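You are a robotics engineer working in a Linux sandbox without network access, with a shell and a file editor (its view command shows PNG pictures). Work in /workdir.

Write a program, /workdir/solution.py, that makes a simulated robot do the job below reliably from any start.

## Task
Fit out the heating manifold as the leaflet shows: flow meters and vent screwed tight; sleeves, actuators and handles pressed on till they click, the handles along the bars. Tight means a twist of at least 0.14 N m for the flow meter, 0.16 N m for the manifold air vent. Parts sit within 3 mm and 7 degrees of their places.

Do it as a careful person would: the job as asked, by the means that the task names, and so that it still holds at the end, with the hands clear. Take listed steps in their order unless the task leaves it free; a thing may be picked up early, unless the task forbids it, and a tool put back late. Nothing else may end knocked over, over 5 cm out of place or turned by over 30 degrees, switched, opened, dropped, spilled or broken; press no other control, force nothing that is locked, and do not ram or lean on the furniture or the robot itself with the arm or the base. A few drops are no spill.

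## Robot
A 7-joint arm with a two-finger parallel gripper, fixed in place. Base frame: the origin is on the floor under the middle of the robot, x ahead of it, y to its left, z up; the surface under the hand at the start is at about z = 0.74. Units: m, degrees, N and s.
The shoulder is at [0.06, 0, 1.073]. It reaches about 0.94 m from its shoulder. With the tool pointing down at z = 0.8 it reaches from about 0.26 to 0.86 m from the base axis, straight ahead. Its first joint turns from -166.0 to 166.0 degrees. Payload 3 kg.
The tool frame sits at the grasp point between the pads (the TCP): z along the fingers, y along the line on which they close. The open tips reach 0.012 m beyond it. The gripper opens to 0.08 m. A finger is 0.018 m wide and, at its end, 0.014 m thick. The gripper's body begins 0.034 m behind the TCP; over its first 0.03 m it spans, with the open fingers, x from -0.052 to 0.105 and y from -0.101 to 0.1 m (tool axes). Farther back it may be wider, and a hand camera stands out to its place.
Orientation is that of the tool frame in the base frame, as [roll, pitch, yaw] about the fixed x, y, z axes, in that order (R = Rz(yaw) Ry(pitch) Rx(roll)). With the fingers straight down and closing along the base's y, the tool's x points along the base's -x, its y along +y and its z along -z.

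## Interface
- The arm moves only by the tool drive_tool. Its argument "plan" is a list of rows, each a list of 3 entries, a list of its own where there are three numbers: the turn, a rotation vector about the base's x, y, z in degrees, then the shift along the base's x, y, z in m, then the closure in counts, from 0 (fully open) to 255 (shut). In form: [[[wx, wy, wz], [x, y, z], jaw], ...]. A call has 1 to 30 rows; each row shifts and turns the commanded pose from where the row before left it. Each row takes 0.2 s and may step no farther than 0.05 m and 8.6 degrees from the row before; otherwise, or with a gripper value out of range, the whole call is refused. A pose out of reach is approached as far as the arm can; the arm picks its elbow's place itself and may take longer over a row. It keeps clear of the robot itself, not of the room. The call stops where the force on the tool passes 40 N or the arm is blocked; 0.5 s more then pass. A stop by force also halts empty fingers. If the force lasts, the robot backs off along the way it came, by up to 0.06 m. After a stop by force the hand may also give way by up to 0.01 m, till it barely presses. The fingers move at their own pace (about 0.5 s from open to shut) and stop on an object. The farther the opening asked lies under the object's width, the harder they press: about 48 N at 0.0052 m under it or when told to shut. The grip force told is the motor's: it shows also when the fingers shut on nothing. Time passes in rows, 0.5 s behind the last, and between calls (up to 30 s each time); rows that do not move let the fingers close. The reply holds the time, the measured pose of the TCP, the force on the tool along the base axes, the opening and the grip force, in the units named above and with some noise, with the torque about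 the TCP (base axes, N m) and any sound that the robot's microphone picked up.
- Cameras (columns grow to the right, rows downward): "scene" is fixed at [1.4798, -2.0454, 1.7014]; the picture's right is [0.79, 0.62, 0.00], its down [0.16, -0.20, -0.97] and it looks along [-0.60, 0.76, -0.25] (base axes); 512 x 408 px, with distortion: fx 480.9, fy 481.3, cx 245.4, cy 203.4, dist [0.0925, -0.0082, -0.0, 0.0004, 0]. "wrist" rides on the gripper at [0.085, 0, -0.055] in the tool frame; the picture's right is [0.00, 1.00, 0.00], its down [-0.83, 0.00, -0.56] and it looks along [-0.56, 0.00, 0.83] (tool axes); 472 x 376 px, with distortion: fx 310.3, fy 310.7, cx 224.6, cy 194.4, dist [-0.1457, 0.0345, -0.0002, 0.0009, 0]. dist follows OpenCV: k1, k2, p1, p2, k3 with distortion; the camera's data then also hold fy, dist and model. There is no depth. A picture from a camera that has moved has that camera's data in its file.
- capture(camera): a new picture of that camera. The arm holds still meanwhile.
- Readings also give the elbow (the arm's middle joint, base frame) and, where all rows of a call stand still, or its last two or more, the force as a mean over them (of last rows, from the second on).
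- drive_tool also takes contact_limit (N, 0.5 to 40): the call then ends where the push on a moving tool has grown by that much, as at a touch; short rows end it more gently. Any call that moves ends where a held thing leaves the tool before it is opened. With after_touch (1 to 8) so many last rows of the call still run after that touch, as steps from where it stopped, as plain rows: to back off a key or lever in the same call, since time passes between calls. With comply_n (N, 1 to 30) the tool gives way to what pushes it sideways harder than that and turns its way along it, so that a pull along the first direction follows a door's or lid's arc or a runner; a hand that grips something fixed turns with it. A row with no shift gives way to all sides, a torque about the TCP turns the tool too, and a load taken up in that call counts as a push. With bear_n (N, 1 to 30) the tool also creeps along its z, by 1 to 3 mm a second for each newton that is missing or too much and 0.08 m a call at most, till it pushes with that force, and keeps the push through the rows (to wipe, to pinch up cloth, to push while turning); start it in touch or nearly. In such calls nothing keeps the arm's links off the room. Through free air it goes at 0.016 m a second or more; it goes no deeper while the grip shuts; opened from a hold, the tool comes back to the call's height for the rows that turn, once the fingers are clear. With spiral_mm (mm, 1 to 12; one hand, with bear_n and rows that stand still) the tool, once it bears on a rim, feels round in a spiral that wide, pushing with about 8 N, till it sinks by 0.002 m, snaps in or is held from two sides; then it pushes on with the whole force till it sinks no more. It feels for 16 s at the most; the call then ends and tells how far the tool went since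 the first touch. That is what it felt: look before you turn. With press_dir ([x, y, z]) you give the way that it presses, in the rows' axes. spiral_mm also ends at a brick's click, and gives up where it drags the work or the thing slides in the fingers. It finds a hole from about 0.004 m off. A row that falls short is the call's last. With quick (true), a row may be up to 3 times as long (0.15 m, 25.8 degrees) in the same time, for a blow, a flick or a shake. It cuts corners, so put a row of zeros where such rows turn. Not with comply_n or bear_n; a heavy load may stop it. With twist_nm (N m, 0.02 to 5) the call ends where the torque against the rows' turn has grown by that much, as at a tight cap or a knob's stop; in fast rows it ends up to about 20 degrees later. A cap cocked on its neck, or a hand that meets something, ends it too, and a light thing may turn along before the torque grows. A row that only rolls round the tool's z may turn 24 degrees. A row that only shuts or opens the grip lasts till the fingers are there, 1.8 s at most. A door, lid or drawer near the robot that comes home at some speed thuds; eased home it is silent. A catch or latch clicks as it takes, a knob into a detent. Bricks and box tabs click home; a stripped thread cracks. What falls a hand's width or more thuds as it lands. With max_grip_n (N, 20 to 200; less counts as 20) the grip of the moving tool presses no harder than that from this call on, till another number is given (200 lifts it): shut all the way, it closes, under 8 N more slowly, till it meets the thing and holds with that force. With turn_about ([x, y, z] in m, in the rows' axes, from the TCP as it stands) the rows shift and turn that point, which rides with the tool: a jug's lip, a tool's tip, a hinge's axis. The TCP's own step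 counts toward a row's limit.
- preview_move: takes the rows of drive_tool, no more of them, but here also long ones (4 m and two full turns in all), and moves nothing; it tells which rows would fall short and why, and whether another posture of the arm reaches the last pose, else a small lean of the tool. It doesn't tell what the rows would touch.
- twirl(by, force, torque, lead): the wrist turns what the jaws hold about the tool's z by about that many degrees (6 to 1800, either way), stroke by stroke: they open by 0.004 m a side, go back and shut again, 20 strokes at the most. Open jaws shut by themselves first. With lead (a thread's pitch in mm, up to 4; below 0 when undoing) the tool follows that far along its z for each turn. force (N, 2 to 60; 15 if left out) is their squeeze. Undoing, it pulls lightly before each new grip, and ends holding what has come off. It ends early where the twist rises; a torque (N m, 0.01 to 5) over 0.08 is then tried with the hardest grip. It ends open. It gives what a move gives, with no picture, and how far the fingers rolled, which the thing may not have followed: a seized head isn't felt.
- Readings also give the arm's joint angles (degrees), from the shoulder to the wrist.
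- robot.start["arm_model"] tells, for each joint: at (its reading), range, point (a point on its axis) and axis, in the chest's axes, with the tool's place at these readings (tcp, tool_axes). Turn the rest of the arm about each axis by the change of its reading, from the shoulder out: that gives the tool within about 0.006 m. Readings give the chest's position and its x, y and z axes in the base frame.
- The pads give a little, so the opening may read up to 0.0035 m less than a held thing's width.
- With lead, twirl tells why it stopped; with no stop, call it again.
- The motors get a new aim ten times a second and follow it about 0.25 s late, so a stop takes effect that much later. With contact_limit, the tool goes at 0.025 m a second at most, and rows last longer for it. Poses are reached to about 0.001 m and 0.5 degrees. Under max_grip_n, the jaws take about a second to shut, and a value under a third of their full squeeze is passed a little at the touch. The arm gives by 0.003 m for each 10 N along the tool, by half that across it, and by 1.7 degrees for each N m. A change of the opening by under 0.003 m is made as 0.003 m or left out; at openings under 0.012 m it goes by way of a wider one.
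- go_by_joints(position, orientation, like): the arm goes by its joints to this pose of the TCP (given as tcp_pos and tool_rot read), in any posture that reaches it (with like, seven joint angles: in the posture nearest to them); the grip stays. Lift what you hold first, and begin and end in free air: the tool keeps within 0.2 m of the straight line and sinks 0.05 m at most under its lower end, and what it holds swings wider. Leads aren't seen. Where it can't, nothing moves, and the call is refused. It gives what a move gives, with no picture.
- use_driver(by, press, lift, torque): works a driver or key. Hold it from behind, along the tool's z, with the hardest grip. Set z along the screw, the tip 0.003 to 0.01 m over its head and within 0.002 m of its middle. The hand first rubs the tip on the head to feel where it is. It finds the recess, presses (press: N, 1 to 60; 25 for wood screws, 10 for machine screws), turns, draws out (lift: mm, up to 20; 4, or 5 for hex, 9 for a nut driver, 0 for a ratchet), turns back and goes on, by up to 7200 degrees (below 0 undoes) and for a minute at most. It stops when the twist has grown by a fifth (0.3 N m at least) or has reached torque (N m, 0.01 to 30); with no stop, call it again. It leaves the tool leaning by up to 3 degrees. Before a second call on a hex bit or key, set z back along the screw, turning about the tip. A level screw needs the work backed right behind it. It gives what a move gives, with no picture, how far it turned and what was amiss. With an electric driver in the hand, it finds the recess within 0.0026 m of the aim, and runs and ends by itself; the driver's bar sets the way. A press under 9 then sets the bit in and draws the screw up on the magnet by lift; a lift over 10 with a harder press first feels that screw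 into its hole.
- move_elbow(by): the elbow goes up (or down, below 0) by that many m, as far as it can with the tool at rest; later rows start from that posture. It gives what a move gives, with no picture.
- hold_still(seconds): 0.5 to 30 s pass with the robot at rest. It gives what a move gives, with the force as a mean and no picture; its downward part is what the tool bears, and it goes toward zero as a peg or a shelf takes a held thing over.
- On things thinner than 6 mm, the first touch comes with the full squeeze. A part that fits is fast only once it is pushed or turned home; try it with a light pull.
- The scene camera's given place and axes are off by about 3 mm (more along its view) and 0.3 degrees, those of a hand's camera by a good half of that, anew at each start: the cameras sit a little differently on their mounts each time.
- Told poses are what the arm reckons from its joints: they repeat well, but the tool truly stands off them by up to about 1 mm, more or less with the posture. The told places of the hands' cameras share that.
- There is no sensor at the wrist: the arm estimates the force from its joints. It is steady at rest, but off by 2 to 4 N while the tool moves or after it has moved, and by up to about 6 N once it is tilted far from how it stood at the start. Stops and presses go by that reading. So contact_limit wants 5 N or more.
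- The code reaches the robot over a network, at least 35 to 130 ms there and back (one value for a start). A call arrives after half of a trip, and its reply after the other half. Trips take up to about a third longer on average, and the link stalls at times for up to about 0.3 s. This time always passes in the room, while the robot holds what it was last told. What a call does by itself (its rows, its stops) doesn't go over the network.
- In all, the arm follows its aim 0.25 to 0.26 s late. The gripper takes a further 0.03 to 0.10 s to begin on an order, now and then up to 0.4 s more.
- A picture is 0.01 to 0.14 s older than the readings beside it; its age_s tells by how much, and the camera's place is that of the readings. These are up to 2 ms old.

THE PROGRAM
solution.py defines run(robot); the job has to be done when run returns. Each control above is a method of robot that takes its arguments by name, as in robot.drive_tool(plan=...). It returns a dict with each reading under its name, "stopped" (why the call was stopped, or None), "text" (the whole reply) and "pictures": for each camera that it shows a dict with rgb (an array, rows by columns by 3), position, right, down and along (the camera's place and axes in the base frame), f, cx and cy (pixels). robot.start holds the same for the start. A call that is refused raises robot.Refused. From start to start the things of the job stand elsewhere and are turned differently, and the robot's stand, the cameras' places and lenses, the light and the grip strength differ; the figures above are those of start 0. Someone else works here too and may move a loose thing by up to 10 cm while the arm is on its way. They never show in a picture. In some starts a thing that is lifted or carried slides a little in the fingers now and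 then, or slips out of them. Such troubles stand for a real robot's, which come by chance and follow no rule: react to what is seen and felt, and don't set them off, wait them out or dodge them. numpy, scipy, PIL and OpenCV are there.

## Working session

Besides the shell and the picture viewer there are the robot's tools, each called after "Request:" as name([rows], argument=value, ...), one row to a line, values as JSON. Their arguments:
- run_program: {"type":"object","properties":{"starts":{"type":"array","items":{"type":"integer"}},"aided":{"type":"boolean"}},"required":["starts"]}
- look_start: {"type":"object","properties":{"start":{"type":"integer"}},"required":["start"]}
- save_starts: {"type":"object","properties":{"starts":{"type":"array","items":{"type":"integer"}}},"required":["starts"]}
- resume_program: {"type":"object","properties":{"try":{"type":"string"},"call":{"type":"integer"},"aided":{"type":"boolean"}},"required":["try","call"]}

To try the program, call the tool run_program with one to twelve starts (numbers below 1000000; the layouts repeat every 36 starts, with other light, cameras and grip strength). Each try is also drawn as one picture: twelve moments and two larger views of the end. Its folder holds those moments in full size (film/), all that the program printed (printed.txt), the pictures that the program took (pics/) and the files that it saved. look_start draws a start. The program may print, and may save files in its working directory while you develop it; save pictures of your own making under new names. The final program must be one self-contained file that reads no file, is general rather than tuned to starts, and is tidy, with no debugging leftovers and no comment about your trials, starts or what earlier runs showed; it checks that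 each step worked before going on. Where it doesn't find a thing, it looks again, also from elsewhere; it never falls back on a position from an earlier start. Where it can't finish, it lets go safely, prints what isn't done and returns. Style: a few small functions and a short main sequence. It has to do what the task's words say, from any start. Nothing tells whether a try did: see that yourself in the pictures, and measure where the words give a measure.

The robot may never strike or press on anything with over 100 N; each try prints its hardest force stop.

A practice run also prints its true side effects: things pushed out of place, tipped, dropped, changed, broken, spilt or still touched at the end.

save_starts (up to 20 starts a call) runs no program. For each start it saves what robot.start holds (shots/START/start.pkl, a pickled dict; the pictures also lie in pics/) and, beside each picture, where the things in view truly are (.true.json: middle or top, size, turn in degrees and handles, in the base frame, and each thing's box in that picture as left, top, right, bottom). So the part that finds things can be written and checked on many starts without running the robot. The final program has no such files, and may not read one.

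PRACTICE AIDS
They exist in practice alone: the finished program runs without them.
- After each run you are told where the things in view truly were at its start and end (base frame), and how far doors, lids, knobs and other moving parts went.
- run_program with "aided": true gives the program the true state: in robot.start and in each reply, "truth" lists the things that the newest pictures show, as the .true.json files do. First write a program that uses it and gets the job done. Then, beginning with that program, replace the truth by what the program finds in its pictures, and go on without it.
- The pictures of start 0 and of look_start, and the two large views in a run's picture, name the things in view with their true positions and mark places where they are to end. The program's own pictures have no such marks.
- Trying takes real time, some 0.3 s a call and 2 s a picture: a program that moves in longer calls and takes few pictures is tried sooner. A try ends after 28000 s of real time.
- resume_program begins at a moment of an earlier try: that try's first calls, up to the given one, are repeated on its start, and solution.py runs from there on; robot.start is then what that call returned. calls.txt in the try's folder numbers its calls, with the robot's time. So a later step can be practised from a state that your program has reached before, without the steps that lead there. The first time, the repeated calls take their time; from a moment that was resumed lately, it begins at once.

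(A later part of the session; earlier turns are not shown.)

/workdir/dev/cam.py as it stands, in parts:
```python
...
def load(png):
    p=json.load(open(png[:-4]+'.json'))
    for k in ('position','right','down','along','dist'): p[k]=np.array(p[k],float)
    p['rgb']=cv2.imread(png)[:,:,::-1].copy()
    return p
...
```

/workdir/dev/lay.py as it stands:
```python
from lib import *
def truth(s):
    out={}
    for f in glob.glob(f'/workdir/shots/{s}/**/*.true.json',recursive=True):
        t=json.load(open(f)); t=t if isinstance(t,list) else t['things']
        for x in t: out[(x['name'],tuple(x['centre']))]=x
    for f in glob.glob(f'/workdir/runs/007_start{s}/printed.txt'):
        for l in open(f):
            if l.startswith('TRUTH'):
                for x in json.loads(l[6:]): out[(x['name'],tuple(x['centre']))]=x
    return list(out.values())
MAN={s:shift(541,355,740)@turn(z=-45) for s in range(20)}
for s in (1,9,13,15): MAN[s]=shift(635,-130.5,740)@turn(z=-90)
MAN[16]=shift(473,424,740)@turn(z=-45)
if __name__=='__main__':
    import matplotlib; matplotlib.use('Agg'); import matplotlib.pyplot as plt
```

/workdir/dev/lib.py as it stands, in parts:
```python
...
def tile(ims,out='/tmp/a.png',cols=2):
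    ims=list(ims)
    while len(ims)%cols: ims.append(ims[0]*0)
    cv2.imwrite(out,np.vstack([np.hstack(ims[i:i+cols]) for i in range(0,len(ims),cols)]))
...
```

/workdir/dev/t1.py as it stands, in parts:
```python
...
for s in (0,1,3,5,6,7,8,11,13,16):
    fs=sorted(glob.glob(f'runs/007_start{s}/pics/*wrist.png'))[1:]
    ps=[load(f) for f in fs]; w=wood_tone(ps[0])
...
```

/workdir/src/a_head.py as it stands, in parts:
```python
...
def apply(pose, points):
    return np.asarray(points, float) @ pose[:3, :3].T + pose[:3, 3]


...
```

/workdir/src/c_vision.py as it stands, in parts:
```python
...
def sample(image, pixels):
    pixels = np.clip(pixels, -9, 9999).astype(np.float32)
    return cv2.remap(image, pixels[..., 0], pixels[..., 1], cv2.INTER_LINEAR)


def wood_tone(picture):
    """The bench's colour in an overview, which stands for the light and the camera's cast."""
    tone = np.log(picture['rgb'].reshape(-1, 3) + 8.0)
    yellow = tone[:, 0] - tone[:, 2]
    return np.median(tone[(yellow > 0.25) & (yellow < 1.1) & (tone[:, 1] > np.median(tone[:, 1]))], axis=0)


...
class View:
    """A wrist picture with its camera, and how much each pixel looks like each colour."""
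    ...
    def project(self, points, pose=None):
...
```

View /tmp/a.png

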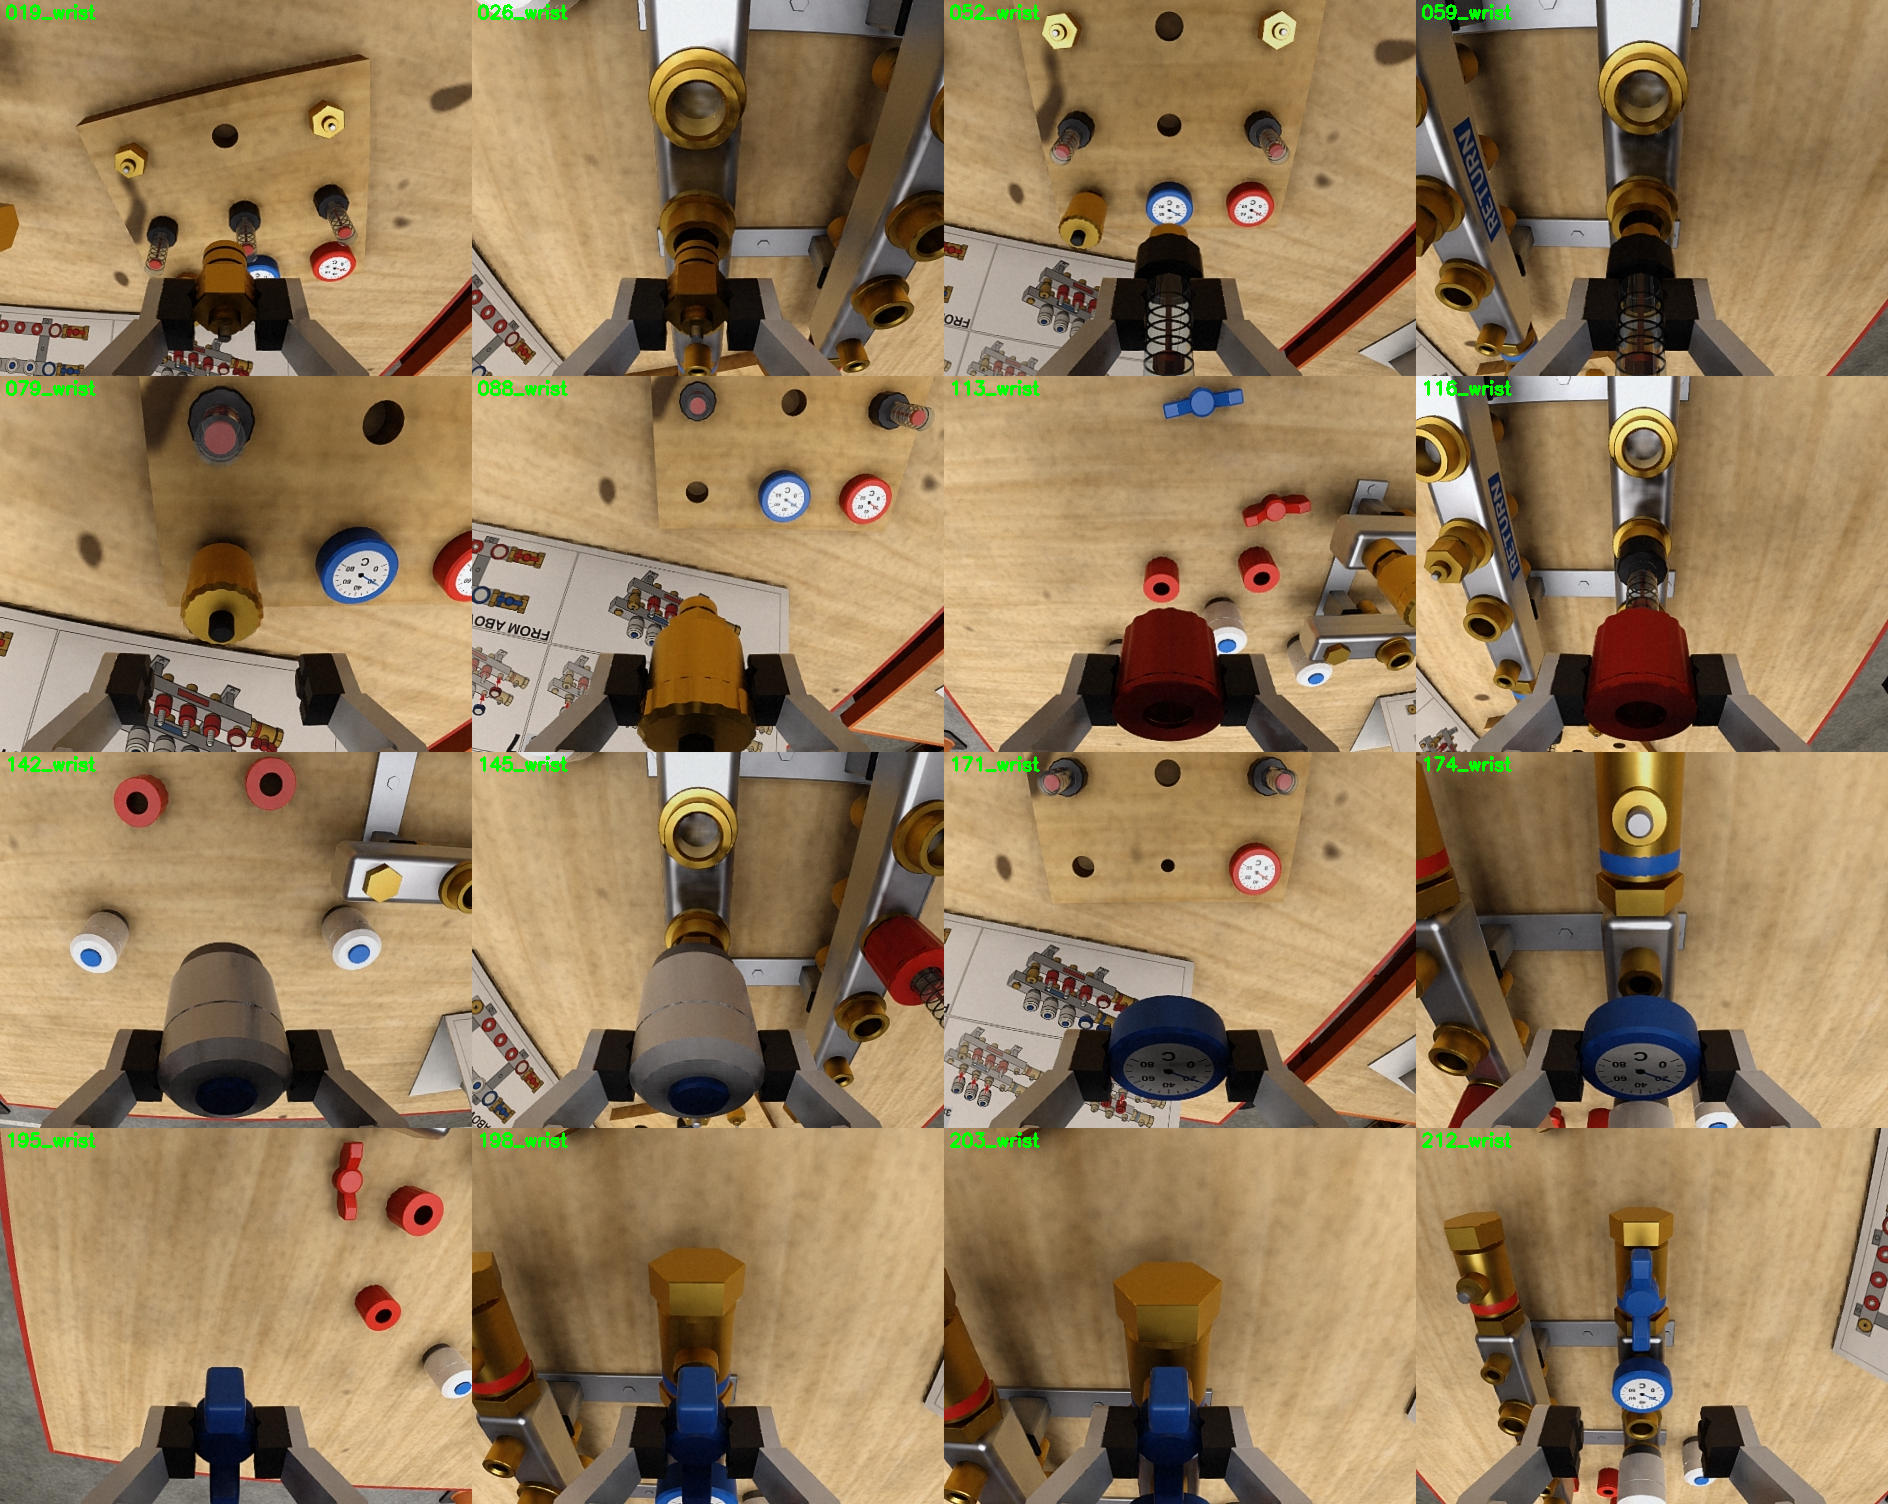

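```bash
cd /workdir && cat > dev/t.py <<'EOF'
from lay import *
ims=[]
for s in (0,1,3,5,6,7,8,11,13,16):
    fs=sorted(glob.glob(f'runs/007_start{s}/pics/*wrist.png'))[1:]
    ps=[load(f) for f in fs]; w=wood_tone(ps[0])
    v=View(ps[1 if s in(1,13) else 2],80,np.zeros(6),w)
    x,y=np.meshgrid(np.arange(-600,340,2.),np.arange(480,-420,-2.))
    im=sample(v.lens['rgb'][:,:,::-1].copy(),v.project(apply(MAN[s],np.dstack([x,y,0*x]))))
    for gx in range(-600,340,100): cv2.line(im,((gx+600)//2,0),((gx+600)//2,450),(0,255,0) if gx else (0,0,255),1)
    for gy in range(-400,480,100): cv2.line(im,(0,(480-gy)//2),(470,(480-gy)//2),(0,255,0) if gy else (0,0,255),1)
    cv2.putText(im,str(s),(5,20),0,0.7,(255,255,255),2); ims.append(im)
tile(ims,cols=4)
EOF
python3 dev/t.py
```

```text
(no output)
```

View /tmp/a.png

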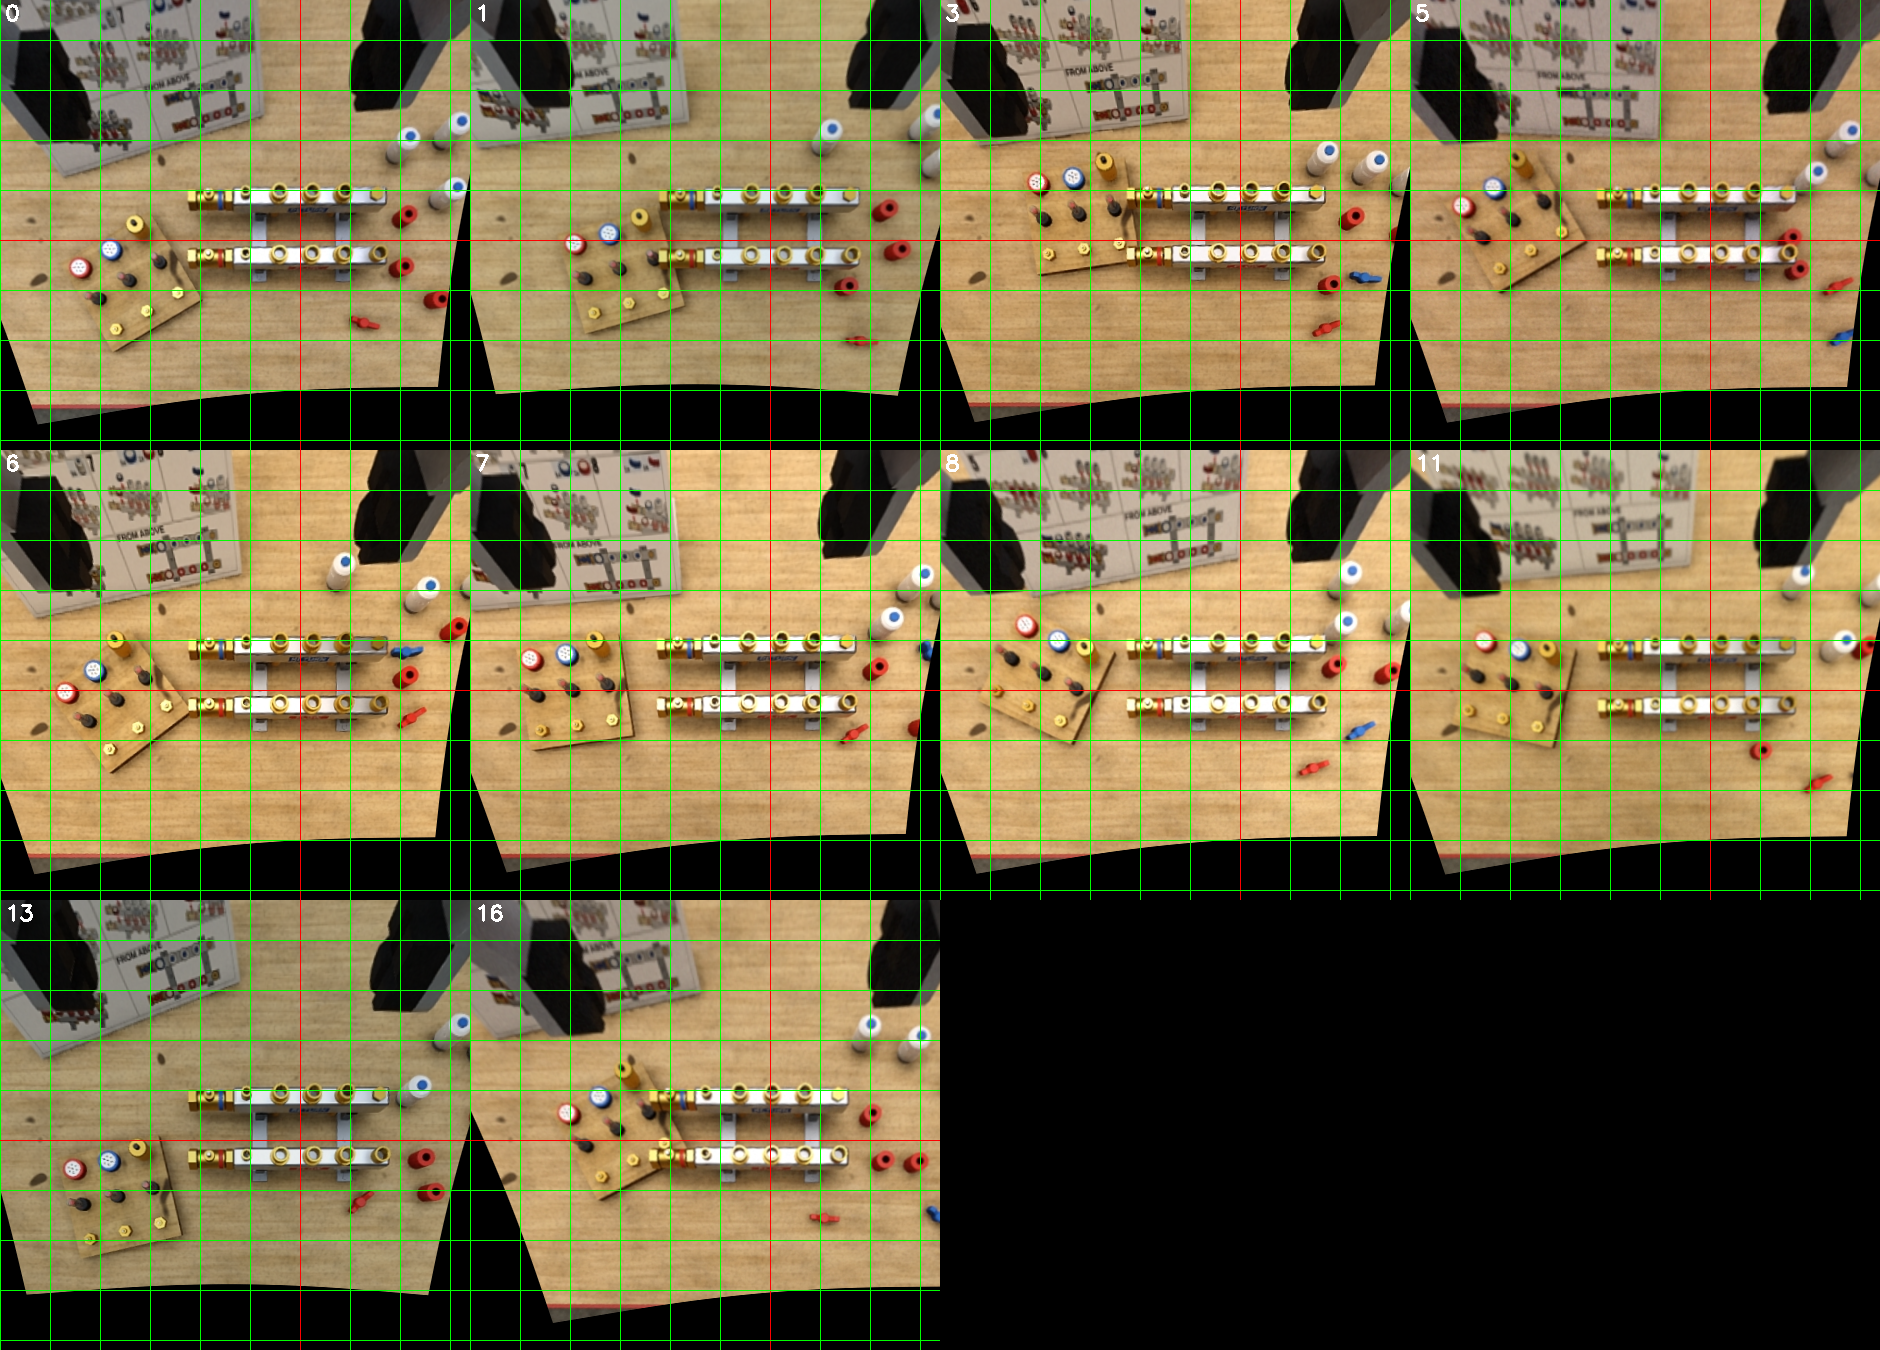

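```bash
cd /workdir && python3 - <<'EOF'
import pickle,numpy as np
for s in range(20):
    d=pickle.load(open(f'shots/{s}/start.pkl','rb'))
    if s==0: print(d.keys()); print(d['arm_model'])
    w=d['pictures']['wrist']
    m=d['arm_model']; j=m['joints'] if isinstance(m,dict) and 'joints' in m else m
    print(s,d['tcp_pos'],d['tool_rot'],d['chest position'],j[1]['point'] if isinstance(j,list) else '',w['rgb'].shape,w['f'],w['cx'],w['cy'],np.round(w['dist'],3))
EOF
grep -h -i "heard\|snap" runs/006_start15/printed.txt | cut -c1-330 | head -5;  grep -h -i "rolled" runs/00[56]_start15/printed.txt | cut -c1-500 | head -4
```

```text
dict_keys(['stopped', 'text', 'clock', 'tcp_pos', 'tool_rot', 'wrist_force', 'wrist_torque', 'opening', 'grasp_force', 'joint angles', 'elbow', 'chest position', 'chest axes', 'pictures', 'arm_model'])
{'at': [74.99, -23.32, 1.64, 148.04, 0.84, 55.26, 75.98], 'range': [[-164.0, 164.0], [-99.0, 99.0], [-164.0, 164.0], [6.0, 174.0], [-164.0, 164.0], [-33.0, 179.0], [-209.0, 119.0]], 'point': [[0.06, 0.0, 0.0], [0.06, 0.0, 0.0], [0.0276, -0.1208, 0.2902], [0.0449, -0.0471, 0.3228], [0.1313, 0.3051, 0.1719], [0.1313, 0.3051, 0.1719], [0.1525, 0.3906, 0.0649]], 'axis': [[0.0, 0.0, 1.0], [-0.9659, 0.259, 0.0], [-0.1025, -0.3824, 0.9183], [-0.9723, 0.2335, -0.0113], [0.1982, 0.7977, -0.5696], [-0.9704, 0.2417, 0.0007], [-0.0006, 0.0005, -1.0]], 'slides': [False, False, False, False, False, False, False], 'tcp': [0.1524, 0.3906, -0.0351], 'tool_axes': [[-1.0, -0.0006, 0.0006], [-0.0006, 1.0, 0.0005], [-0.0006, 0.0005, -1.0]]}
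0 [0.1521, 0.3906, 1.0379] [180.0, 0.0, 180.0] [-0.0, 0.0, 1.073]  (376, 472, 3) 310.3 224.6 194.4 [-0.146  0.034 -0.     0.001  0.   ]
1 [0.4006, 0.2744, 1.0214] [-180.0, 0.0, -180.0] [-0.0001, -0.0001, 1.0731]  (376, 472, 3) 310.3 224.6 194.4 [-0.146  0.034 -0.     0.001  0.   ]
2 [0.3485, 0.3037, 1.1049] [-180.0, 0.0, -180.0] [0.0001, 0.0, 1.073]  (376, 472, 3) 310.3 224.6 194.4 [-0.146  0.034 -0.     0.001  0.   ]
3 [0.09, 0.5344, 1.1185] [179.8, 0.0, -179.8] [0.0001, -0.0001, 1.073]  (376, 472, 3) 310.3 224.6 194.4 [-0.146  0.034 -0.     0.001  0.   ]
4 [0.3902, 0.2897, 1.0195] [-180.0, 0.0, -180.0] [-0.0002, -0.0001, 1.073]  (376, 472, 3) 310.3 224.6 194.4 [-0.146  0.034 -0.     0.001  0.   ]
5 [0.3448, 0.3413, 1.1153] [180.0, 0.0, -180.0] [0.0, -0.0001, 1.0731]  (376, 472, 3) 310.3 224.6 194.4 [-0.146  0.034 -0.     0.001  0.   ]
6 [0.4395, 0.1709, 1.1164] [-179.9, 0.0, 180.0] [-0.0, -0.0001, 1.0733]  (376, 472, 3) 310.3 224.6 194.4 [-0.146  0.034 -0.     0.001  0.   ]
7 [0.087, 0.5045, 1.1221] [180.0, 0.0, -180.0] [-0.0002, 0.0, 1.073]  (376, 472, 3) 310.3 224.6 194.4 [-0.146  0.034 -0.     0.001  0.   ]
8 [-0.0848, 0.3673, 1.0235] [179.9, 0.0, 180.0] [-0.0, -0.0001, 1.073]  (376, 472, 3) 310.3 224.6 194.4 [-0.146  0.034 -0.     0.001  0.   ]
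9 [0.3944, -0.0049, 1.0802] [-180.0, 0.0, 180.0] [-0.0001, -0.0002, 1.073]  (376, 472, 3) 310.3 224.6 194.4 [-0.146  0.034 -0.     0.001  0.   ]
10 [0.0505, 0.3876, 1.0893] [180.0, 0.0, -180.0] [0.0001, -0.0001, 1.0727]  (376, 472, 3) 310.3 224.6 194.4 [-0.146  0.034 -0.     0.001  0.   ]
11 [0.1552, 0.5263, 1.0754] [180.0, 0.0, 180.0] [0.0, -0.0001, 1.073]  (376, 472, 3) 310.3 224.6 194.4 [-0.146  0.034 -0.     0.001  0.   ]
12 [0.3875, 0.1543, 1.0974] [179.9, 0.1, 180.0] [0.0, 0.0002, 1.073]  (376, 472, 3) 310.3 224.6 194.4 [-0.146  0.034 -0.     0.001  0.   ]
13 [0.3992, 0.3923, 1.0365] [-180.0, 0.0, -180.0] [-0.0001, -0.0001, 1.0731]  (376, 472, 3) 310.3 224.6 194.4 [-0.146  0.034 -0.     0.001  0.   ]
14 [0.4465, 0.2607, 1.0241] [179.9, 0.1, 180.0] [-0.0, 0.0001, 1.073]  (376, 472, 3) 310.3 224.6 194.4 [-0.146  0.034 -0.     0.001  0.   ]
15 [0.5334, -0.0045, 1.0286] [-180.0, 0.0, 180.0] [0.0001, 0.0002, 1.0728]  (376, 472, 3) 310.3 224.6 194.4 [-0.146  0.034 -0.     0.001  0.   ]
16 [0.3164, 0.4611, 1.1099] [-179.9, 0.0, 179.8] [0.0001, 0.0001, 1.073]  (376, 472, 3) 310.3 224.6 194.4 [-0.146  0.034 -0.     0.001  0.   ]
17 [0.4354, 0.1284, 1.0494] [180.0, 0.0, 180.0] [0.0001, 0.0001, 1.0732]  (376, 472, 3) 310.3 224.6 194.4 [-0.146  0.034 -0.     0.001  0.   ]
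18 [0.3889, 0.152, 1.0513] [180.0, 0.0, 180.0] [-0.0, 0.0, 1.073]  (376, 472, 3) 310.3 224.6 194.4 [-0.146  0.034 -0.     0.001  0.   ]
19 [0.4776, 0.0899, 1.0425] [180.0, 0.1, 180.0] [0.0001, 0.0, 1.0731]  (376, 472, 3) 310.3 224.6 194.4 [-0.146  0.034 -0.     0.001  0.   ]
-- bear 30 clock: 276.4 | tcp_pos: [0.687, -0.1289, 0.8627] | tool_rot: [-179.7, -0.6, -89.6] | wrist_force: [-13.8, 5.3, 28.7] | mean force: [-10.54, 2.75, 22.1] | wrist_torque: [-0.15, -0.13, 0.13] | opening: 0.0402 | grasp_force: 40.4 | heard: snap | stops so far: 1, the hardest at 40 N
-- bear 30 clock: 328.5 | tcp_pos: [0.6868, 0.0442, 0.8386] | tool_rot: [179.9, 0.0, 89.8] | wrist_force: [-12.3, -0.9, 28.9] | mean force: [-11.62, -0.9, 27.94] | wrist_torque: [0.07, -0.18, -0.01] | opening: 0.0192 | grasp_force: 39.5 | heard: snap | stops so far: 1, the hardest at 40 N
-- twirl clock: 66.0 | tcp_pos: [0.5829, -0.1303, 0.8639] | tool_rot: [-179.8, -0.1, 90.2] | wrist_force: [-1.6, -0.3, -0.4] | mean force: [-1.43, -0.27, -0.71] | wrist_torque: [-0.01, -0.19, -0.09] | opening: 0.023 | grasp_force: 0.0 | fingers rolled: 360.0 | strokes: 3
-- twirl clock: 120.5 | tcp_pos: [0.5827, -0.13, 0.8612] | tool_rot: [-179.9, -0.4, 99.1] | wrist_force: [-1.4, -0.2, -0.2] | mean force: [-1.37, -0.25, -0.13] | wrist_torque: [-0.03, -0.29, 0.03] | opening: 0.024 | grasp_force: 0.1 | fingers rolled: 707.0 | strokes: 6 | stopped: the twist at the wrist rose to the torque asked for
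-- twirl clock: 132.8 | tcp_pos: [0.5828, -0.1303, 0.8612] | tool_rot: [-179.9, -0.4, 77.7] | wrist_force: [-1.3, -1.5, -0.7] | mean force: [-1.25, -1.45, -0.61] | wrist_torque: [0.13, -0.2, 0.02] | opening: 0.0238 | grasp_force: 0.0 | fingers rolled: 16.0 | strokes: 2 | stopped: the twist at the wrist rose to the torque asked for
-- twirl clock: 221.0 | tcp_pos: [0.5829, -0.2434, 0.8665] | tool_rot: [179.7, -0.2, 18.9] | wrist_force: [-1.4, 0.0, -0.9] | mean force: [-1.51, -0.03, -0.81] | wrist_torque: [-0.03, -0.25, 0.19] | opening: 0.052 | grasp_force: 0.1 | fingers rolled: 1060.0 | strokes: 7
```

```bash
cd /workdir && cat > src/a_head.py <<'EOF'
"""Fit out the heating manifold as its leaflet shows, guided by the wrist camera.

Lengths are in mm and angles in degrees; a pose is a 4 x 4 matrix in the base frame.
"""
from dataclasses import dataclass
from functools import lru_cache
from itertools import product

import cv2
import numpy as np
from numpy.linalg import inv, norm
from scipy.optimize import least_squares
from scipy.spatial import ConvexHull
from scipy.spatial.transform import Rotation

BENCH = 740
SHOULDER = np.array([60, 0, 1073])


class Mishap(Exception):
    """A step did not work out."""


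# ---------------------------------------------------------------- poses

def shift(x=0.0, y=0.0, z=0.0):
    pose = np.eye(4)
    pose[:3, 3] = x, y, z
    return pose


def turn(x=0.0, y=0.0, z=0.0):
    pose = np.eye(4)
    pose[:3, :3] = cv2.Rodrigues(np.radians([float(x), y, z]))[0]
    return pose


def nudge(six):
    return shift(*six[:3]) @ turn(*six[3:])


def apply(pose, points):
    return np.asarray(points, float) @ pose[:3, :3].T + pose[:3, 3]


def place_of(pose):
    return pose[:3, 3].copy()


def yaw_of(pose):
    return np.degrees(np.arctan2(-pose[0, 1], pose[1, 1]))


def lean_of(pose):
    return np.degrees(np.arccos(np.clip(pose[2, 2], -1, 1)))


def apart(a, b):
    return norm(a[:2, 3] - b[:2, 3])


def wrap(angle, period=360):
    return (angle + period / 2) % period - period / 2


def unit(vectors):
    return vectors / (norm(vectors, axis=-1, keepdims=True) + 1e-9)


def stance(place, yaw, tilt=0.0):
    """A tool pose with level jaws: the camera looks towards yaw, and tilt swings the fingers that way."""
    return shift(*place) @ turn(z=yaw) @ turn(y=180 - tilt)


def tilt_of(tool):
    fingers = (turn(z=-yaw_of(tool)) @ tool)[:3, 2]
    return np.degrees(np.arctan2(fingers[0], -fingers[2]))


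def bearing(tool):
    return np.degrees(np.arctan2(tool[1, 3] - SHOULDER[1], tool[0, 3] - SHOULDER[0]))


def twist_of(tool):
    """How far the wrist is turned from the middle of its range."""
    return wrap(yaw_of(tool) - bearing(tool) - 45)
EOF
cat > src/b_shapes.py <<'EOF'


# ---------------------------------------------------------------- shapes

class Solid:
    """A convex piece of a thing, with points along its edges."""

    def __init__(self, colour, corners):
        self.colour, self.corners = colour, np.asarray(corners, float)
        hull = ConvexHull(self.corners)
        self.planes = np.unique(hull.equations.round(5), axis=0)
        edges = []
        for face, side in product(range(len(hull.simplices)), range(3)):
            other = hull.neighbors[face, side]
            normals = hull.equations[[face, other], :3]
            if other > face and normals[0] @ normals[1] < 0.9999:
                a, b = self.corners[np.delete(hull.simplices[face], side)]
                count = max(1, round(norm(b - a) / 2))
                edges += [[a + (b - a) * (k + 0.5) / count, unit(b - a), *normals] for k in range(count)]
        self.edges = np.array(edges)

    def outside(self, points):
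        """How far each point lies beyond each face."""
        return points @ self.planes[:, :3].T + self.planes[:, 3]

    def hides(self, points, eye, margin):
        rate = (eye - points) @ self.planes[:, :3].T + 1e-9
        reach = (margin - self.outside(points)) / rate
        return np.where(rate < 0, reach, 0).max(axis=1) < np.where(rate > 0, reach, 1).min(axis=1)

    def skin(self, step=5):
        """Points spread over the surface."""
        spans = zip(self.corners.min(axis=0), self.corners.max(axis=0))
        grid = np.array(list(product(*[np.linspace(a, b, int((b - a) / step) + 2) for a, b in spans])))
        depth = self.outside(grid).max(axis=1)
        return np.r_[grid[(depth < 0.01) & (depth > 1 - step)], self.edges[::2, 0], self.corners]


def lathe(colour, *rings, at=np.eye(4), sides=32):
    """The solid spanned by rings, each (radius, height)."""
    angle = np.arange(sides) * 2 * np.pi / sides
    return Solid(colour, apply(at, [[r * np.cos(a), r * np.sin(a), z] for r, z in rings for a in angle]))


def loft(colour, *levels):
    """The solid spanned by rectangles, each (x range, y range, z)."""
    return Solid(colour, [(x, y, z) for xs, ys, z in levels for x in xs for y in ys])


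def corners_of(solids, pose):
    return apply(pose, np.concatenate([solid.corners for solid in solids]))


def outline(solids, eye):
    """Points and directions of the creases and contours that show from the eye."""
    solids = [solid for solid in solids if solid.colour != 'clear']
    edges = np.concatenate([solid.edges for solid in solids])
    facing = np.einsum('nij,nj->ni', edges[:, 2:], eye - edges[:, 0]) > 0
    crease = (edges[:, 2] * edges[:, 3]).sum(axis=1) < 0.88
    edges = edges[(facing[:, 0] != facing[:, 1]) | (crease & facing[:, 0])]
    for solid in solids:
        edges = edges[~solid.hides(edges[:, 0], eye, -0.15)]
    return edges[:, 0], edges[:, 1]


@lru_cache
def fingers(opening):
    """The fingers in the tool's frame."""
    def span(side, inner, outer):
        return side * (opening / 2 + inner), side * (opening / 2 + outer)
    return [loft('plain', *[((-half, half), span(side, inner, outer), z) for half, inner, outer, z in levels])
            for side in (-1, 1)
            for levels in ([(9, 0, 14, 12), (9.5, 0, 16, -8)], [(9.5, 3, 16, -8), (11, 8, 27, -34)])]


PALM = [loft('plain', ((-17, 17), (-101, 101), -33), ((-26, 26), (-104, 104), -60), ((-33, 33), (-104, 104), -100)),
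        loft('plain', ((-53, 0), (-25, 25), -44), ((-53, 0), (-25, 25), -100)),
        loft('plain', ((72, 98), (-15, 15), -47), ((66, 107), (-15, 15), -58), ((66, 107), (-15, 15), -90)),
        loft('plain', ((0, 70), (-15, 15), -66), ((0, 70), (-15, 15), -100)),
        lathe('plain', (50, -100), (55, -260), sides=12)]


@dataclass(eq=False)
class Kind:
    """A sort of part; its origin is on its axis, at the face that it sits on."""
    name: str
    solids: list
    width: float    # between the pads
    grips: tuple    # heights on the axis to hold it at, the best first
    period: int     # a turn that leaves it looking the same, 0 if it is round
    level: float    # height of its seat over the bench
    entry: float    # how far above its seat it meets the fitting
    torque: float = 0.0     # N m to screw it tight with
    clicks: bool = False


def thermometer(colour):
    solids = [lathe('plain', (3.8, -15), (3.8, 0)), lathe(colour, (19.5, 0), (19.5, 12.3), (18.3, 13.3)),
              lathe('white', (14.2, 13.2), (14.2, 13.4))]
    return Kind(f'{colour} thermometer', solids, 38, (15, 18), 0, 92, 15)


def handle(colour):
    wing = [(6, 0), (17, 0), (27.7, 8), (27.7, 21.7), (17.5, 21.7), (6, 12)]
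    solids = [Solid(colour, [(side * x, y, z) for x, z in wing for y in (-4.5, 4.5)]) for side in (-1, 1)]
    solids.append(lathe(colour, (9.7, 0), (9.7, 14.8), (8.3, 16)))
    return Kind(f'{colour} handle', solids, 19.4, (15, 18), 180, 84, 8, clicks=True)


INSERT = Kind('valve insert', [
    lathe('brass', (8, -15), (8, 0)), lathe('brass', (11.7, 0), (11.7, 10), at=turn(z=30), sides=6),
    lathe('brass', (5, 10), (5, 16)), lathe('plain', (1.8, 16), (1.8, 21), sides=16)], 20, (15, 17), 60, 92, 15)
METER = Kind('flow meter', [
    lathe('brass', (8, -12), (8, 0)), lathe('black', (12.4, 0), (12.4, 12.3)), lathe('clear', (7, 12.3), (7, 50)),
    lathe('plain', (4.9, 40), (4.9, 42.5))], 14, (29, 37, 46), 0, 92, 12, torque=0.24)
VENT = Kind('air vent', [
    lathe('brass', (8, -12), (8, 0)), lathe('plain', (11, 0), (11, 6), sides=6),
    lathe('brass', (13, 6), (16, 9), (16, 36)), lathe('brass', (16.7, 36), (16.7, 42), (15, 43.5)),
    lathe('black', (4.9, 43.5), (4.9, 52.7))], 34, (30, 38, 46), 0, 92, 12, torque=0.26)
SLEEVE = Kind('sleeve', [
    lathe('red', (16.7, 0), (16.7, 29.7)), lathe('black', (7.4, 29.6), (7.4, 29.8))],
    33, (32,), 0, 80, 62, clicks=True)
ACTUATOR = Kind('actuator', [
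    lathe('black', (17.5, 0), (17.5, 9)), lathe('plain', (20.5, 9), (20.5, 48.5)),
    lathe('white', (20.5, 48.5), (16.5, 53.5)), lathe('blue', (8.5, 53.5), (8.5, 54.7))],
    40.5, (35, 44), 0, 80, 33, clicks=True)
DIALS = {colour: thermometer(colour) for colour in ('red', 'blue')}
HANDLES = {colour: handle(colour) for colour in ('red', 'blue')}

# The board's frame lies on its top, at its middle hole.
BOARD = [loft('plain', ((-100, 100), (-100, 100), -18), ((-100, 100), (-100, 100), 0))]
HOLES = [(kind, shift(x, y)) for (y, x), kind in zip(product((-68, 0, 68), repeat=2),
                                                     [INSERT] * 3 + [METER] * 3 + [*DIALS.values(), VENT])]

# The manifold's frame lies on the bench under its middle; x runs from the valves to the vent.
FLOW, RETURN = -52, 52
PORTS, POCKET, STEM, END = (55, 0, -55), -112, -175, 113


def bar(y, colour):
    """One bar's body, and the fittings on it whose edges can be measured."""
    along = shift(0, y, 60) @ turn(y=90)
    body = [loft('white', ((-131, 131), (y - 16, y + 16), 44), ((-131, 131), (y - 16, y + 16), 76)),
            lathe('brass', (17, -213), (17, -131), at=along, sides=12),
            lathe('brass', (19.5, -213), (19.5, -200), at=along, sides=12),
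            lathe(colour, (17.2, -161), (17.2, -153), at=along, sides=12),
            lathe('brass', (10, 76), (10, 82), at=shift(END, y), sides=12)]
    fittings = [lathe('brass', (8.8, 74), (8.8, 83.8), at=shift(STEM, y)),
                lathe('white', (4, 83.8), (4, 92), at=shift(STEM, y), sides=20)]
    fittings += [lathe('brass', (16.3, 76), (16.3, 79.3), at=shift(x, y)) for x in PORTS]
    for x, outer, inner in [(POCKET, 8.8, 5.8)] + [(x, 12.8, 9.6) for x in PORTS + (END,) * (y == FLOW)]:
        fittings += [lathe('brass', (outer, 76), (outer, 92), at=shift(x, y)),
                     lathe('plain', (inner, 91.9), (inner, 92.1), at=shift(x, y))]
    return body, fittings


BODY, FITTINGS = (sum(pieces, []) for pieces in zip(bar(FLOW, 'red'), bar(RETURN, 'blue')))

# The leaflet's steps in their order: what goes where on the manifold.
LEAFLET = ([(INSERT, x, RETURN) for x in PORTS] + [(METER, x, FLOW) for x in PORTS] + [(VENT, END, FLOW)]
           + [(SLEEVE, x, FLOW) for x in PORTS] + [(ACTUATOR, x, RETURN) for x in PORTS]
           + [(DIALS['blue'], POCKET, RETURN), (DIALS['red'], POCKET, FLOW)]
           + [(HANDLES['blue'], STEM, RETURN), (HANDLES['red'], STEM, FLOW)])
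EOF
cat > src/c_vision.py <<'EOF'


# ---------------------------------------------------------------- seeing

def ramp(value, low, high):
    return np.clip((value - low) / (high - low), 0, 1)


def sample(image, pixels):
    pixels = np.clip(pixels, -9, 9999).astype(np.float32)
    return cv2.remap(image, pixels[..., 0], pixels[..., 1], cv2.INTER_LINEAR)


def wood_tone(picture):
    """The bench's colour in an overview, which stands for the light and the camera's cast."""
    tone = np.log(picture['rgb'].reshape(-1, 3) + 8.0)
    yellow = tone[:, 0] - tone[:, 2]
    return np.median(tone[(yellow > 0.25) & (yellow < 1.1) & (tone[:, 1] > np.median(tone[:, 1]))], axis=0)


def colours_of(picture, wood):
    """How much each pixel looks like each colour, from 0 to 1."""
    red, green, blue = np.moveaxis(np.log(cv2.GaussianBlur(picture['rgb'], (3, 3), 0.6) + 8.0) - wood, 2, 0)
    warm, yellow, light = red - green, green - blue, np.maximum(np.maximum(red, green), blue)
    return {'red': ramp(warm - 0.7 * yellow, 0.35, 0.7) * ramp(light, -2.4, -1.9),
            'blue': ramp(-warm - yellow, 0.85, 1.2) * ramp(light, -2.0, -1.5),
            'brass': ramp(yellow - 0.5 * np.abs(warm), 0.12, 0.35) * ramp(light, -2.4, -1.9),
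            'white': ramp(-warm - yellow, 0.2, 0.4) * ramp(-warm - yellow, 1.2, 0.85) * ramp(light, -1.2, -0.7),
            'black': ramp(light, -0.7, -1.2)}


class View:
    """A wrist picture with its camera; things are the (solids, pose) that may stand in the way, the fingers first."""

    def __init__(self, picture, mount, wood, things):
        self.lens, self.things = picture, things
        self.told = np.eye(4)
        self.told[:3] = np.transpose([picture['right'], picture['down'], picture['along'], picture['position'] * 1000])
        self.pose = self.told @ nudge(mount)
        self.tone = np.log(picture['rgb'] + np.float32(14))
        self.slopes = [cv2.Sobel(cv2.GaussianBlur(self.tone, (0, 0), 0.8), -1, k, 1 - k) / 4 for k in (1, 0)]
        free = np.ones(self.tone.shape[:2], np.float32)
        for solid in things[0][0]:
            cv2.fillConvexPoly(free, cv2.convexHull(np.int32(self.project(apply(things[0][1], solid.corners)))), 0)
        free = cv2.erode(free, np.ones((9, 9)))
        self.colours = {name: np.float32(image * free) for name, image in colours_of(picture, wood).items()}

    @property
    def eye(self):
        return place_of(self.pose)

    def project(self, points, camera=None):
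        local = apply(inv(self.pose if camera is None else camera), points)
        flat = np.clip(local[..., :2] / np.maximum(local[..., 2:], 1), -2, 2)
        x, y, square = flat[..., 0], flat[..., 1], (flat ** 2).sum(axis=-1)
        lens = self.lens
        k1, k2, p1, p2, k3 = lens['dist']
        bend = 1 + square * (k1 + square * (k2 + square * k3))
        return np.stack([lens['cx'] + lens['f'] * (x * bend + 2 * p1 * x * y + p2 * (square + 2 * x * x)),
                         lens['cy'] + lens['fy'] * (y * bend + 2 * p2 * x * y + p1 * (square + 2 * y * y))], axis=-1)

    def cast(self, points, z):
        """Where the lines of sight through the points meet the level z."""
        return self.eye[:2] + (points[:, :2] - self.eye[:2]) * (z - self.eye[2]) / (points[:, 2:] - self.eye[2])

    def edges(self, solids, pose):
        """The points of a thing's outline that should be in sight, and the way across it in the picture."""
        points, tangents = outline(solids, apply(inv(pose), self.eye))
        pixels = self.project(apply(pose, points))
        along = unit(self.project(apply(pose, points + 0.2 * tangents)) - pixels)
        shown = np.flatnonzero((pixels > 6).all(axis=1) & (pixels < np.array(self.tone.shape[1::-1]) - 7).all(axis=1))
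        for others, at in self.things:
            if others is solids and apart(at, pose) < 15:
                continue
            for solid in others:
                shown = shown[~solid.hides(apply(inv(at) @ pose, points[shown]), apply(inv(at), self.eye), 0.7)]
        if len(shown) < 12:
            raise Mishap('out of sight')
        return points[shown], along[shown, ::-1] * [1, -1]


def pattern(view, things, centre, level, cell):
    """Weights for each colour, on a plan at that level round the centre, that match the look of the things."""
    pieces = [(solid.colour, apply(pose, solid.corners)) for solids, pose in things for solid in solids]
    pieces.sort(key=lambda piece: piece[1][:, 2].max())
    hulls = [(view.cast(corners, level) - centre) / cell for _, corners in pieces]
    half = int(max(np.abs(hull).max() for hull in hulls)) + 6
    labels = np.zeros((2 * half + 1,) * 2, np.uint8)
    for k, hull in enumerate(hulls):
        if pieces[k][0] != 'clear':
            cv2.fillConvexPoly(labels, cv2.convexHull(np.int32((hull + half) * 16)), k + 1, shift=4)
    colours = np.array([''] + [colour for colour, _ in pieces])[labels]
    masks = {name: colours == name for name in view.colours if (colours == name).any()}
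    halo = (cv2.dilate(labels, np.ones((9, 9))) > 0) & (labels == 0)
    total = sum(np.sqrt(mask.sum()) for mask in masks.values())
    return {name: (mask / mask.sum() - halo / halo.sum()) * np.sqrt(mask.sum()) / total for name, mask in masks.items()}


def scan(view, things, attitudes, centre, span, cell, count=1):
    """The best (score, pose) matches by colour within span of the centre, over the given attitudes."""
    corners = np.concatenate([corners_of(solids, attitudes[0] @ pose) for solids, pose in things])
    level, size = np.percentile(corners[:, 2], 80), norm(corners[:, :2], axis=1).max() + 10
    steps = np.arange(-int((span + size) / cell), int((span + size) / cell) + 1) * cell
    x, y = np.meshgrid(centre[0] + steps, centre[1] + steps)
    pixels = view.project(np.dstack([x, y, np.full_like(x, level)]))
    plans = {name: sample(image, pixels) for name, image in view.colours.items()}
    scores = []
    for attitude in attitudes:
        placed = [(solids, shift(*centre[:2]) @ attitude @ pose) for solids, pose in things]
        scores.append(sum(cv2.filter2D(plans[name], -1, np.float32(weights), borderType=cv2.BORDER_CONSTANT)
                          for name, weights in pattern(view, placed, centre[:2], level, cell).items()))
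    scores = np.where(np.hypot(x - centre[0], y - centre[1]) > span, -1, scores)
    found = []
    for _ in range(count):
        k, row, column = np.unravel_index(scores.argmax(), scores.shape)
        found.append((scores[k, row, column], shift(x[row, column], y[row, column]) @ attitudes[k]))
        scores[:, np.hypot(x - x[row, column], y - y[row, column]) < 22] = -1
    return found


def contrast(view, solids, poses):
    """For each of these like poses, how much of the thing's outline the picture bears out, from 0 to 1."""
    points, across = view.edges(solids, poses[0])
    every = len(points) // 400 + 1
    pixels = view.project(np.einsum('kij,nj->kni', np.array(poses)[:, :3], np.c_[points, np.ones(len(points))][::every]))
    (u, v), (du, dv) = across[::every].T[..., None], [sample(slope, pixels) for slope in view.slopes]
    strength = np.maximum(norm(du * u + dv * v, axis=2) - 2 * norm(du * v - dv * u, axis=2), 0)
    return (strength / (strength + 0.12)).mean(axis=1)


def settle(view, solids, poses):
    return poses[contrast(view, solids, poses).argmax()]


def trace(view, solids, pose, reach):
    """The outline's points, the picture's edges found within reach pixels of them, the ways across and the weights."""
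    points, across = view.edges(solids, pose)
    pixels, offsets = view.project(apply(pose, points)), np.arange(-reach - 1, reach + 1.01, 0.25)
    lines = pixels[:, None] + offsets[:, None] * across[:, None]
    profiles = sum(sample(view.tone, lines + side * across[:, None, ::-1] * [1, -1]) for side in (-1.5, -0.5, 0.5, 1.5))
    slope, middles = norm(profiles[:, 6:] - profiles[:, :-6], axis=2) / 4, offsets[4:-4]
    peaks = slope[:, 1:-1] * (slope[:, 1:-1] >= np.maximum(slope[:, :-2], slope[:, 2:]))
    best = (peaks * np.exp(-(middles / reach) ** 2)).argmax(axis=1)
    strength = peaks[np.arange(len(points)), best]
    return points, pixels + middles[best, None] * across, across, strength / (strength + 0.15)


def misfit(view, traced, pose, camera=None):
    points, found, across, weight = traced
    return ((view.project(apply(pose, points), camera) - found) * across).sum(axis=1) * weight


def refine(view, solids, start, move, stiffness):
    """Fit a pose to the edges; move(pose, six) changes it, and stiffness holds each of the six numbers near 0."""
    six = np.zeros(6)
    for reach in (3, 2, 1.5):
        traced = trace(view, solids, move(start, six), reach)
        six = least_squares(lambda guess: np.r_[softened(misfit(view, traced, move(start, guess))), stiffness * guess],
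                            six, x_scale=1 / np.maximum(stiffness, 1), max_nfev=15).x
    return move(start, six)


def softened(errors):
    """Errors in pixels, with the far ones made to count for little."""
    return np.sign(errors) * np.sqrt(0.25 * np.log1p(errors ** 2 / 0.25))


def budge(pose, six):
    """A change of pose along and about the base's axes, round the thing's own origin."""
    return shift(*place_of(pose)) @ nudge(six) @ shift(*-place_of(pose)) @ pose


ON_BENCH = np.array([0.05, 0.05, 50, 50, 50, 0.05])


def locate(view, solids, pose, span, yaws=(0,), stiffness=ON_BENCH):
    """(contrast, pose) of a thing that stands within span of that pose, turned from it by one of the yaws."""
    steps = np.linspace(0, span, int(span * 220 / norm(view.eye - place_of(pose))) + 2)
    offsets = [shift(x, y) for x, y in product(np.r_[steps, -steps[1:]], repeat=2)]
    fits = []
    for yaw in yaws:
        turned = budge(pose, [0, 0, 0, 0, 0, yaw])
        fit = settle(view, solids, [offset @ turned for offset in offsets])
        fits.append((contrast(view, solids, [fit])[0], fit))
    fit = refine(view, solids, max(fits, key=lambda fit: fit[0])[1], budge, stiffness)
    return contrast(view, solids, [fit])[0], fit


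def calibrate(views, pose):
    """Fit the manifold's pose and the camera's true seat on the hand to close views from several sides."""
    fits = [locate(view, FITTINGS, pose, 8, (-1, 0, 1))[1] for view in views]
    guess = np.zeros(12)
    stiffness = np.array([0.5, 0.5, 0.5, 6, 6, 6, 0.05, 0.05, 0.5, 200, 200, 0.05])
    for _ in range(3):
        traces = [trace(view, FITTINGS, fit, 2) for view, fit in zip(views, fits)]
        guess = least_squares(lambda guess: np.concatenate(
            [misfit(view, traced, budge(pose, guess[6:]), view.told @ nudge(guess[:6]))
             for view, traced in zip(views, traces)] + [stiffness * guess]), guess, loss='soft_l1').x
        for view in views:
            view.pose = view.told @ nudge(guess[:6])
        fits = [refine(view, FITTINGS, budge(pose, guess[6:]), budge, ON_BENCH) for view in views]
    return budge(pose, guess[6:]), guess[:6]


def find_leaflet(view, manifold):
    """The leaning leaflet behind the board, as a wedge in the manifold's frame."""
    x, y = np.meshgrid(np.arange(-560, 0, 4.0), np.arange(100, 400, 4.0))
    points = np.dstack([x, y, 0 * x])
    paper = np.uint8(sample(view.colours['white'], view.project(apply(manifold, points))) > 0.4)
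    paper = cv2.morphologyEx(paper, cv2.MORPH_CLOSE, np.ones((5, 5)))
    foot = points[cv2.morphologyEx(paper, cv2.MORPH_OPEN, np.ones((13, 13))) > 0]
    return [Solid('plain', np.r_[foot - (0, 10, 0), foot + (0, 160, 270)])] if len(foot) else []
EOF
cat > dev/lib.py <<'EOF'
import sys,glob,json,time
sys.path.insert(0,'/workdir/dev')
from cam import load,sheet
import cam
for f in sorted(glob.glob('/workdir/src/[a-y]_*.py')): exec(compile(open(f).read(),f,'exec'))
np.set_printoptions(precision=2,suppress=True,linewidth=200)
inverse=inv
CAMT=np.eye(4); CAMT[:3]=np.transpose([[0,1,0],[-0.8271,0,-0.5621],[-0.5621,0,0.8271],[85,0,-55]])
def toolof(p):
    t=np.eye(4); t[:3]=np.transpose([p['right'],p['down'],p['along'],p['position']*1000]); return t@inv(CAMT)
def mkview(p,opening,mount,wood,things=[]): return View(p,np.array(mount,float),wood,[(fingers(round(opening)),toolof(p))]+list(things))
def draw(view,items,s=2):
    im=cv2.resize(view.lens['rgb'][:,:,::-1],None,fx=s,fy=s,interpolation=cv2.INTER_CUBIC)
    for solids,pose in items:
        try: pts,_=view.edges(solids,pose)
        except Mishap: continue
        for u,v in (view.project(apply(pose,pts))+0.5)*s-0.5: cv2.circle(im,(int(round(u)),int(round(v))),0 if s<2 else 1,(0,255,0),-1)
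    return im
def tile(ims,out='/tmp/a.png',cols=2):
    ims=list(ims)
    while len(ims)%cols: ims.append(ims[0]*0)
    cv2.imwrite(out,np.vstack([np.hstack(ims[i:i+cols]) for i in range(0,len(ims),cols)]))
def cmap(v):
    c=v.colours; im=c['red'][...,None]*[0,0,255]+c['blue'][...,None]*[255,60,0]+c['brass'][...,None]*[0,200,200]+c['white'][...,None]*[200,200,200]+c['black'][...,None]*[0,90,0]
    return np.uint8(np.clip(im,0,255))
def zoom(v,items,at,half=55,s=4):
    c=np.round(v.project([at])[0]).astype(int); c=np.clip(c,0,[471,375])
    im=draw(v,items,s); b=half*s; im=cv2.copyMakeBorder(im,b,b,b,b,cv2.BORDER_CONSTANT)
    return im[c[1]*s:c[1]*s+2*b,c[0]*s:c[0]*s+2*b].copy()
EOF
cat > dev/t2.py <<'EOF'
from lib import *
L=lambda r,n: load(f'runs/{r}_start15/pics/{n:03d}_wrist.png')
w=wood_tone(L('004',45))
ids=[('004',n) for n in (4,6,9,11,17,20)]+[('005',34),('005',66)]
vs=[mkview(L(*i),80 if i[0]=='004' else 30,np.zeros(6),w) for i in ids]
pose=shift(632,-127,740)@turn(z=-89.3)
t=time.time()
for sel in ([0,1,2,3,4,5],[0,2,6,7],list(range(8))):
    for v in vs: v.pose=v.told
    p,m=calibrate([vs[i] for i in sel],pose); print(place_of(p),yaw_of(p),m,time.time()-t,np.array([contrast(vs[i],FITTINGS,[p])[0] for i in sel]))
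v2=mkview(L('005',19),19.6,m,w); v3=mkview(L('004',26),80,m,w)
tile([draw(vs[0],[(FITTINGS+BODY,p),vs[0].things[0]],2),draw(vs[1],[(FITTINGS+BODY,p)],2),draw(v2,[v2.things[0]],2),draw(v3,[(FITTINGS+BODY,p)],2)])
EOF
python3 dev/t2.py
```

```text
[ 635.45 -130.69  740.38] -90.32412718942709 [ 0.23  1.47 -1.25  0.16 -0.13  0.15] 3.1004135608673096 [0.71 0.69 0.71 0.61 0.69 0.7 ]
[ 634.94 -130.2   739.83] -90.02279557654259 [ 0.11  0.4  -0.92  0.08  0.09 -0.1 ] 5.319453001022339 [0.68 0.7  0.61 0.57]
[ 634.85 -130.19  740.25] -90.26523077898968 [ 0.44  0.5  -1.39  0.05 -0.04  0.1 ] 9.54498839378357 [0.71 0.69 0.73 0.62 0.7  0.67 0.61 0.56]
```

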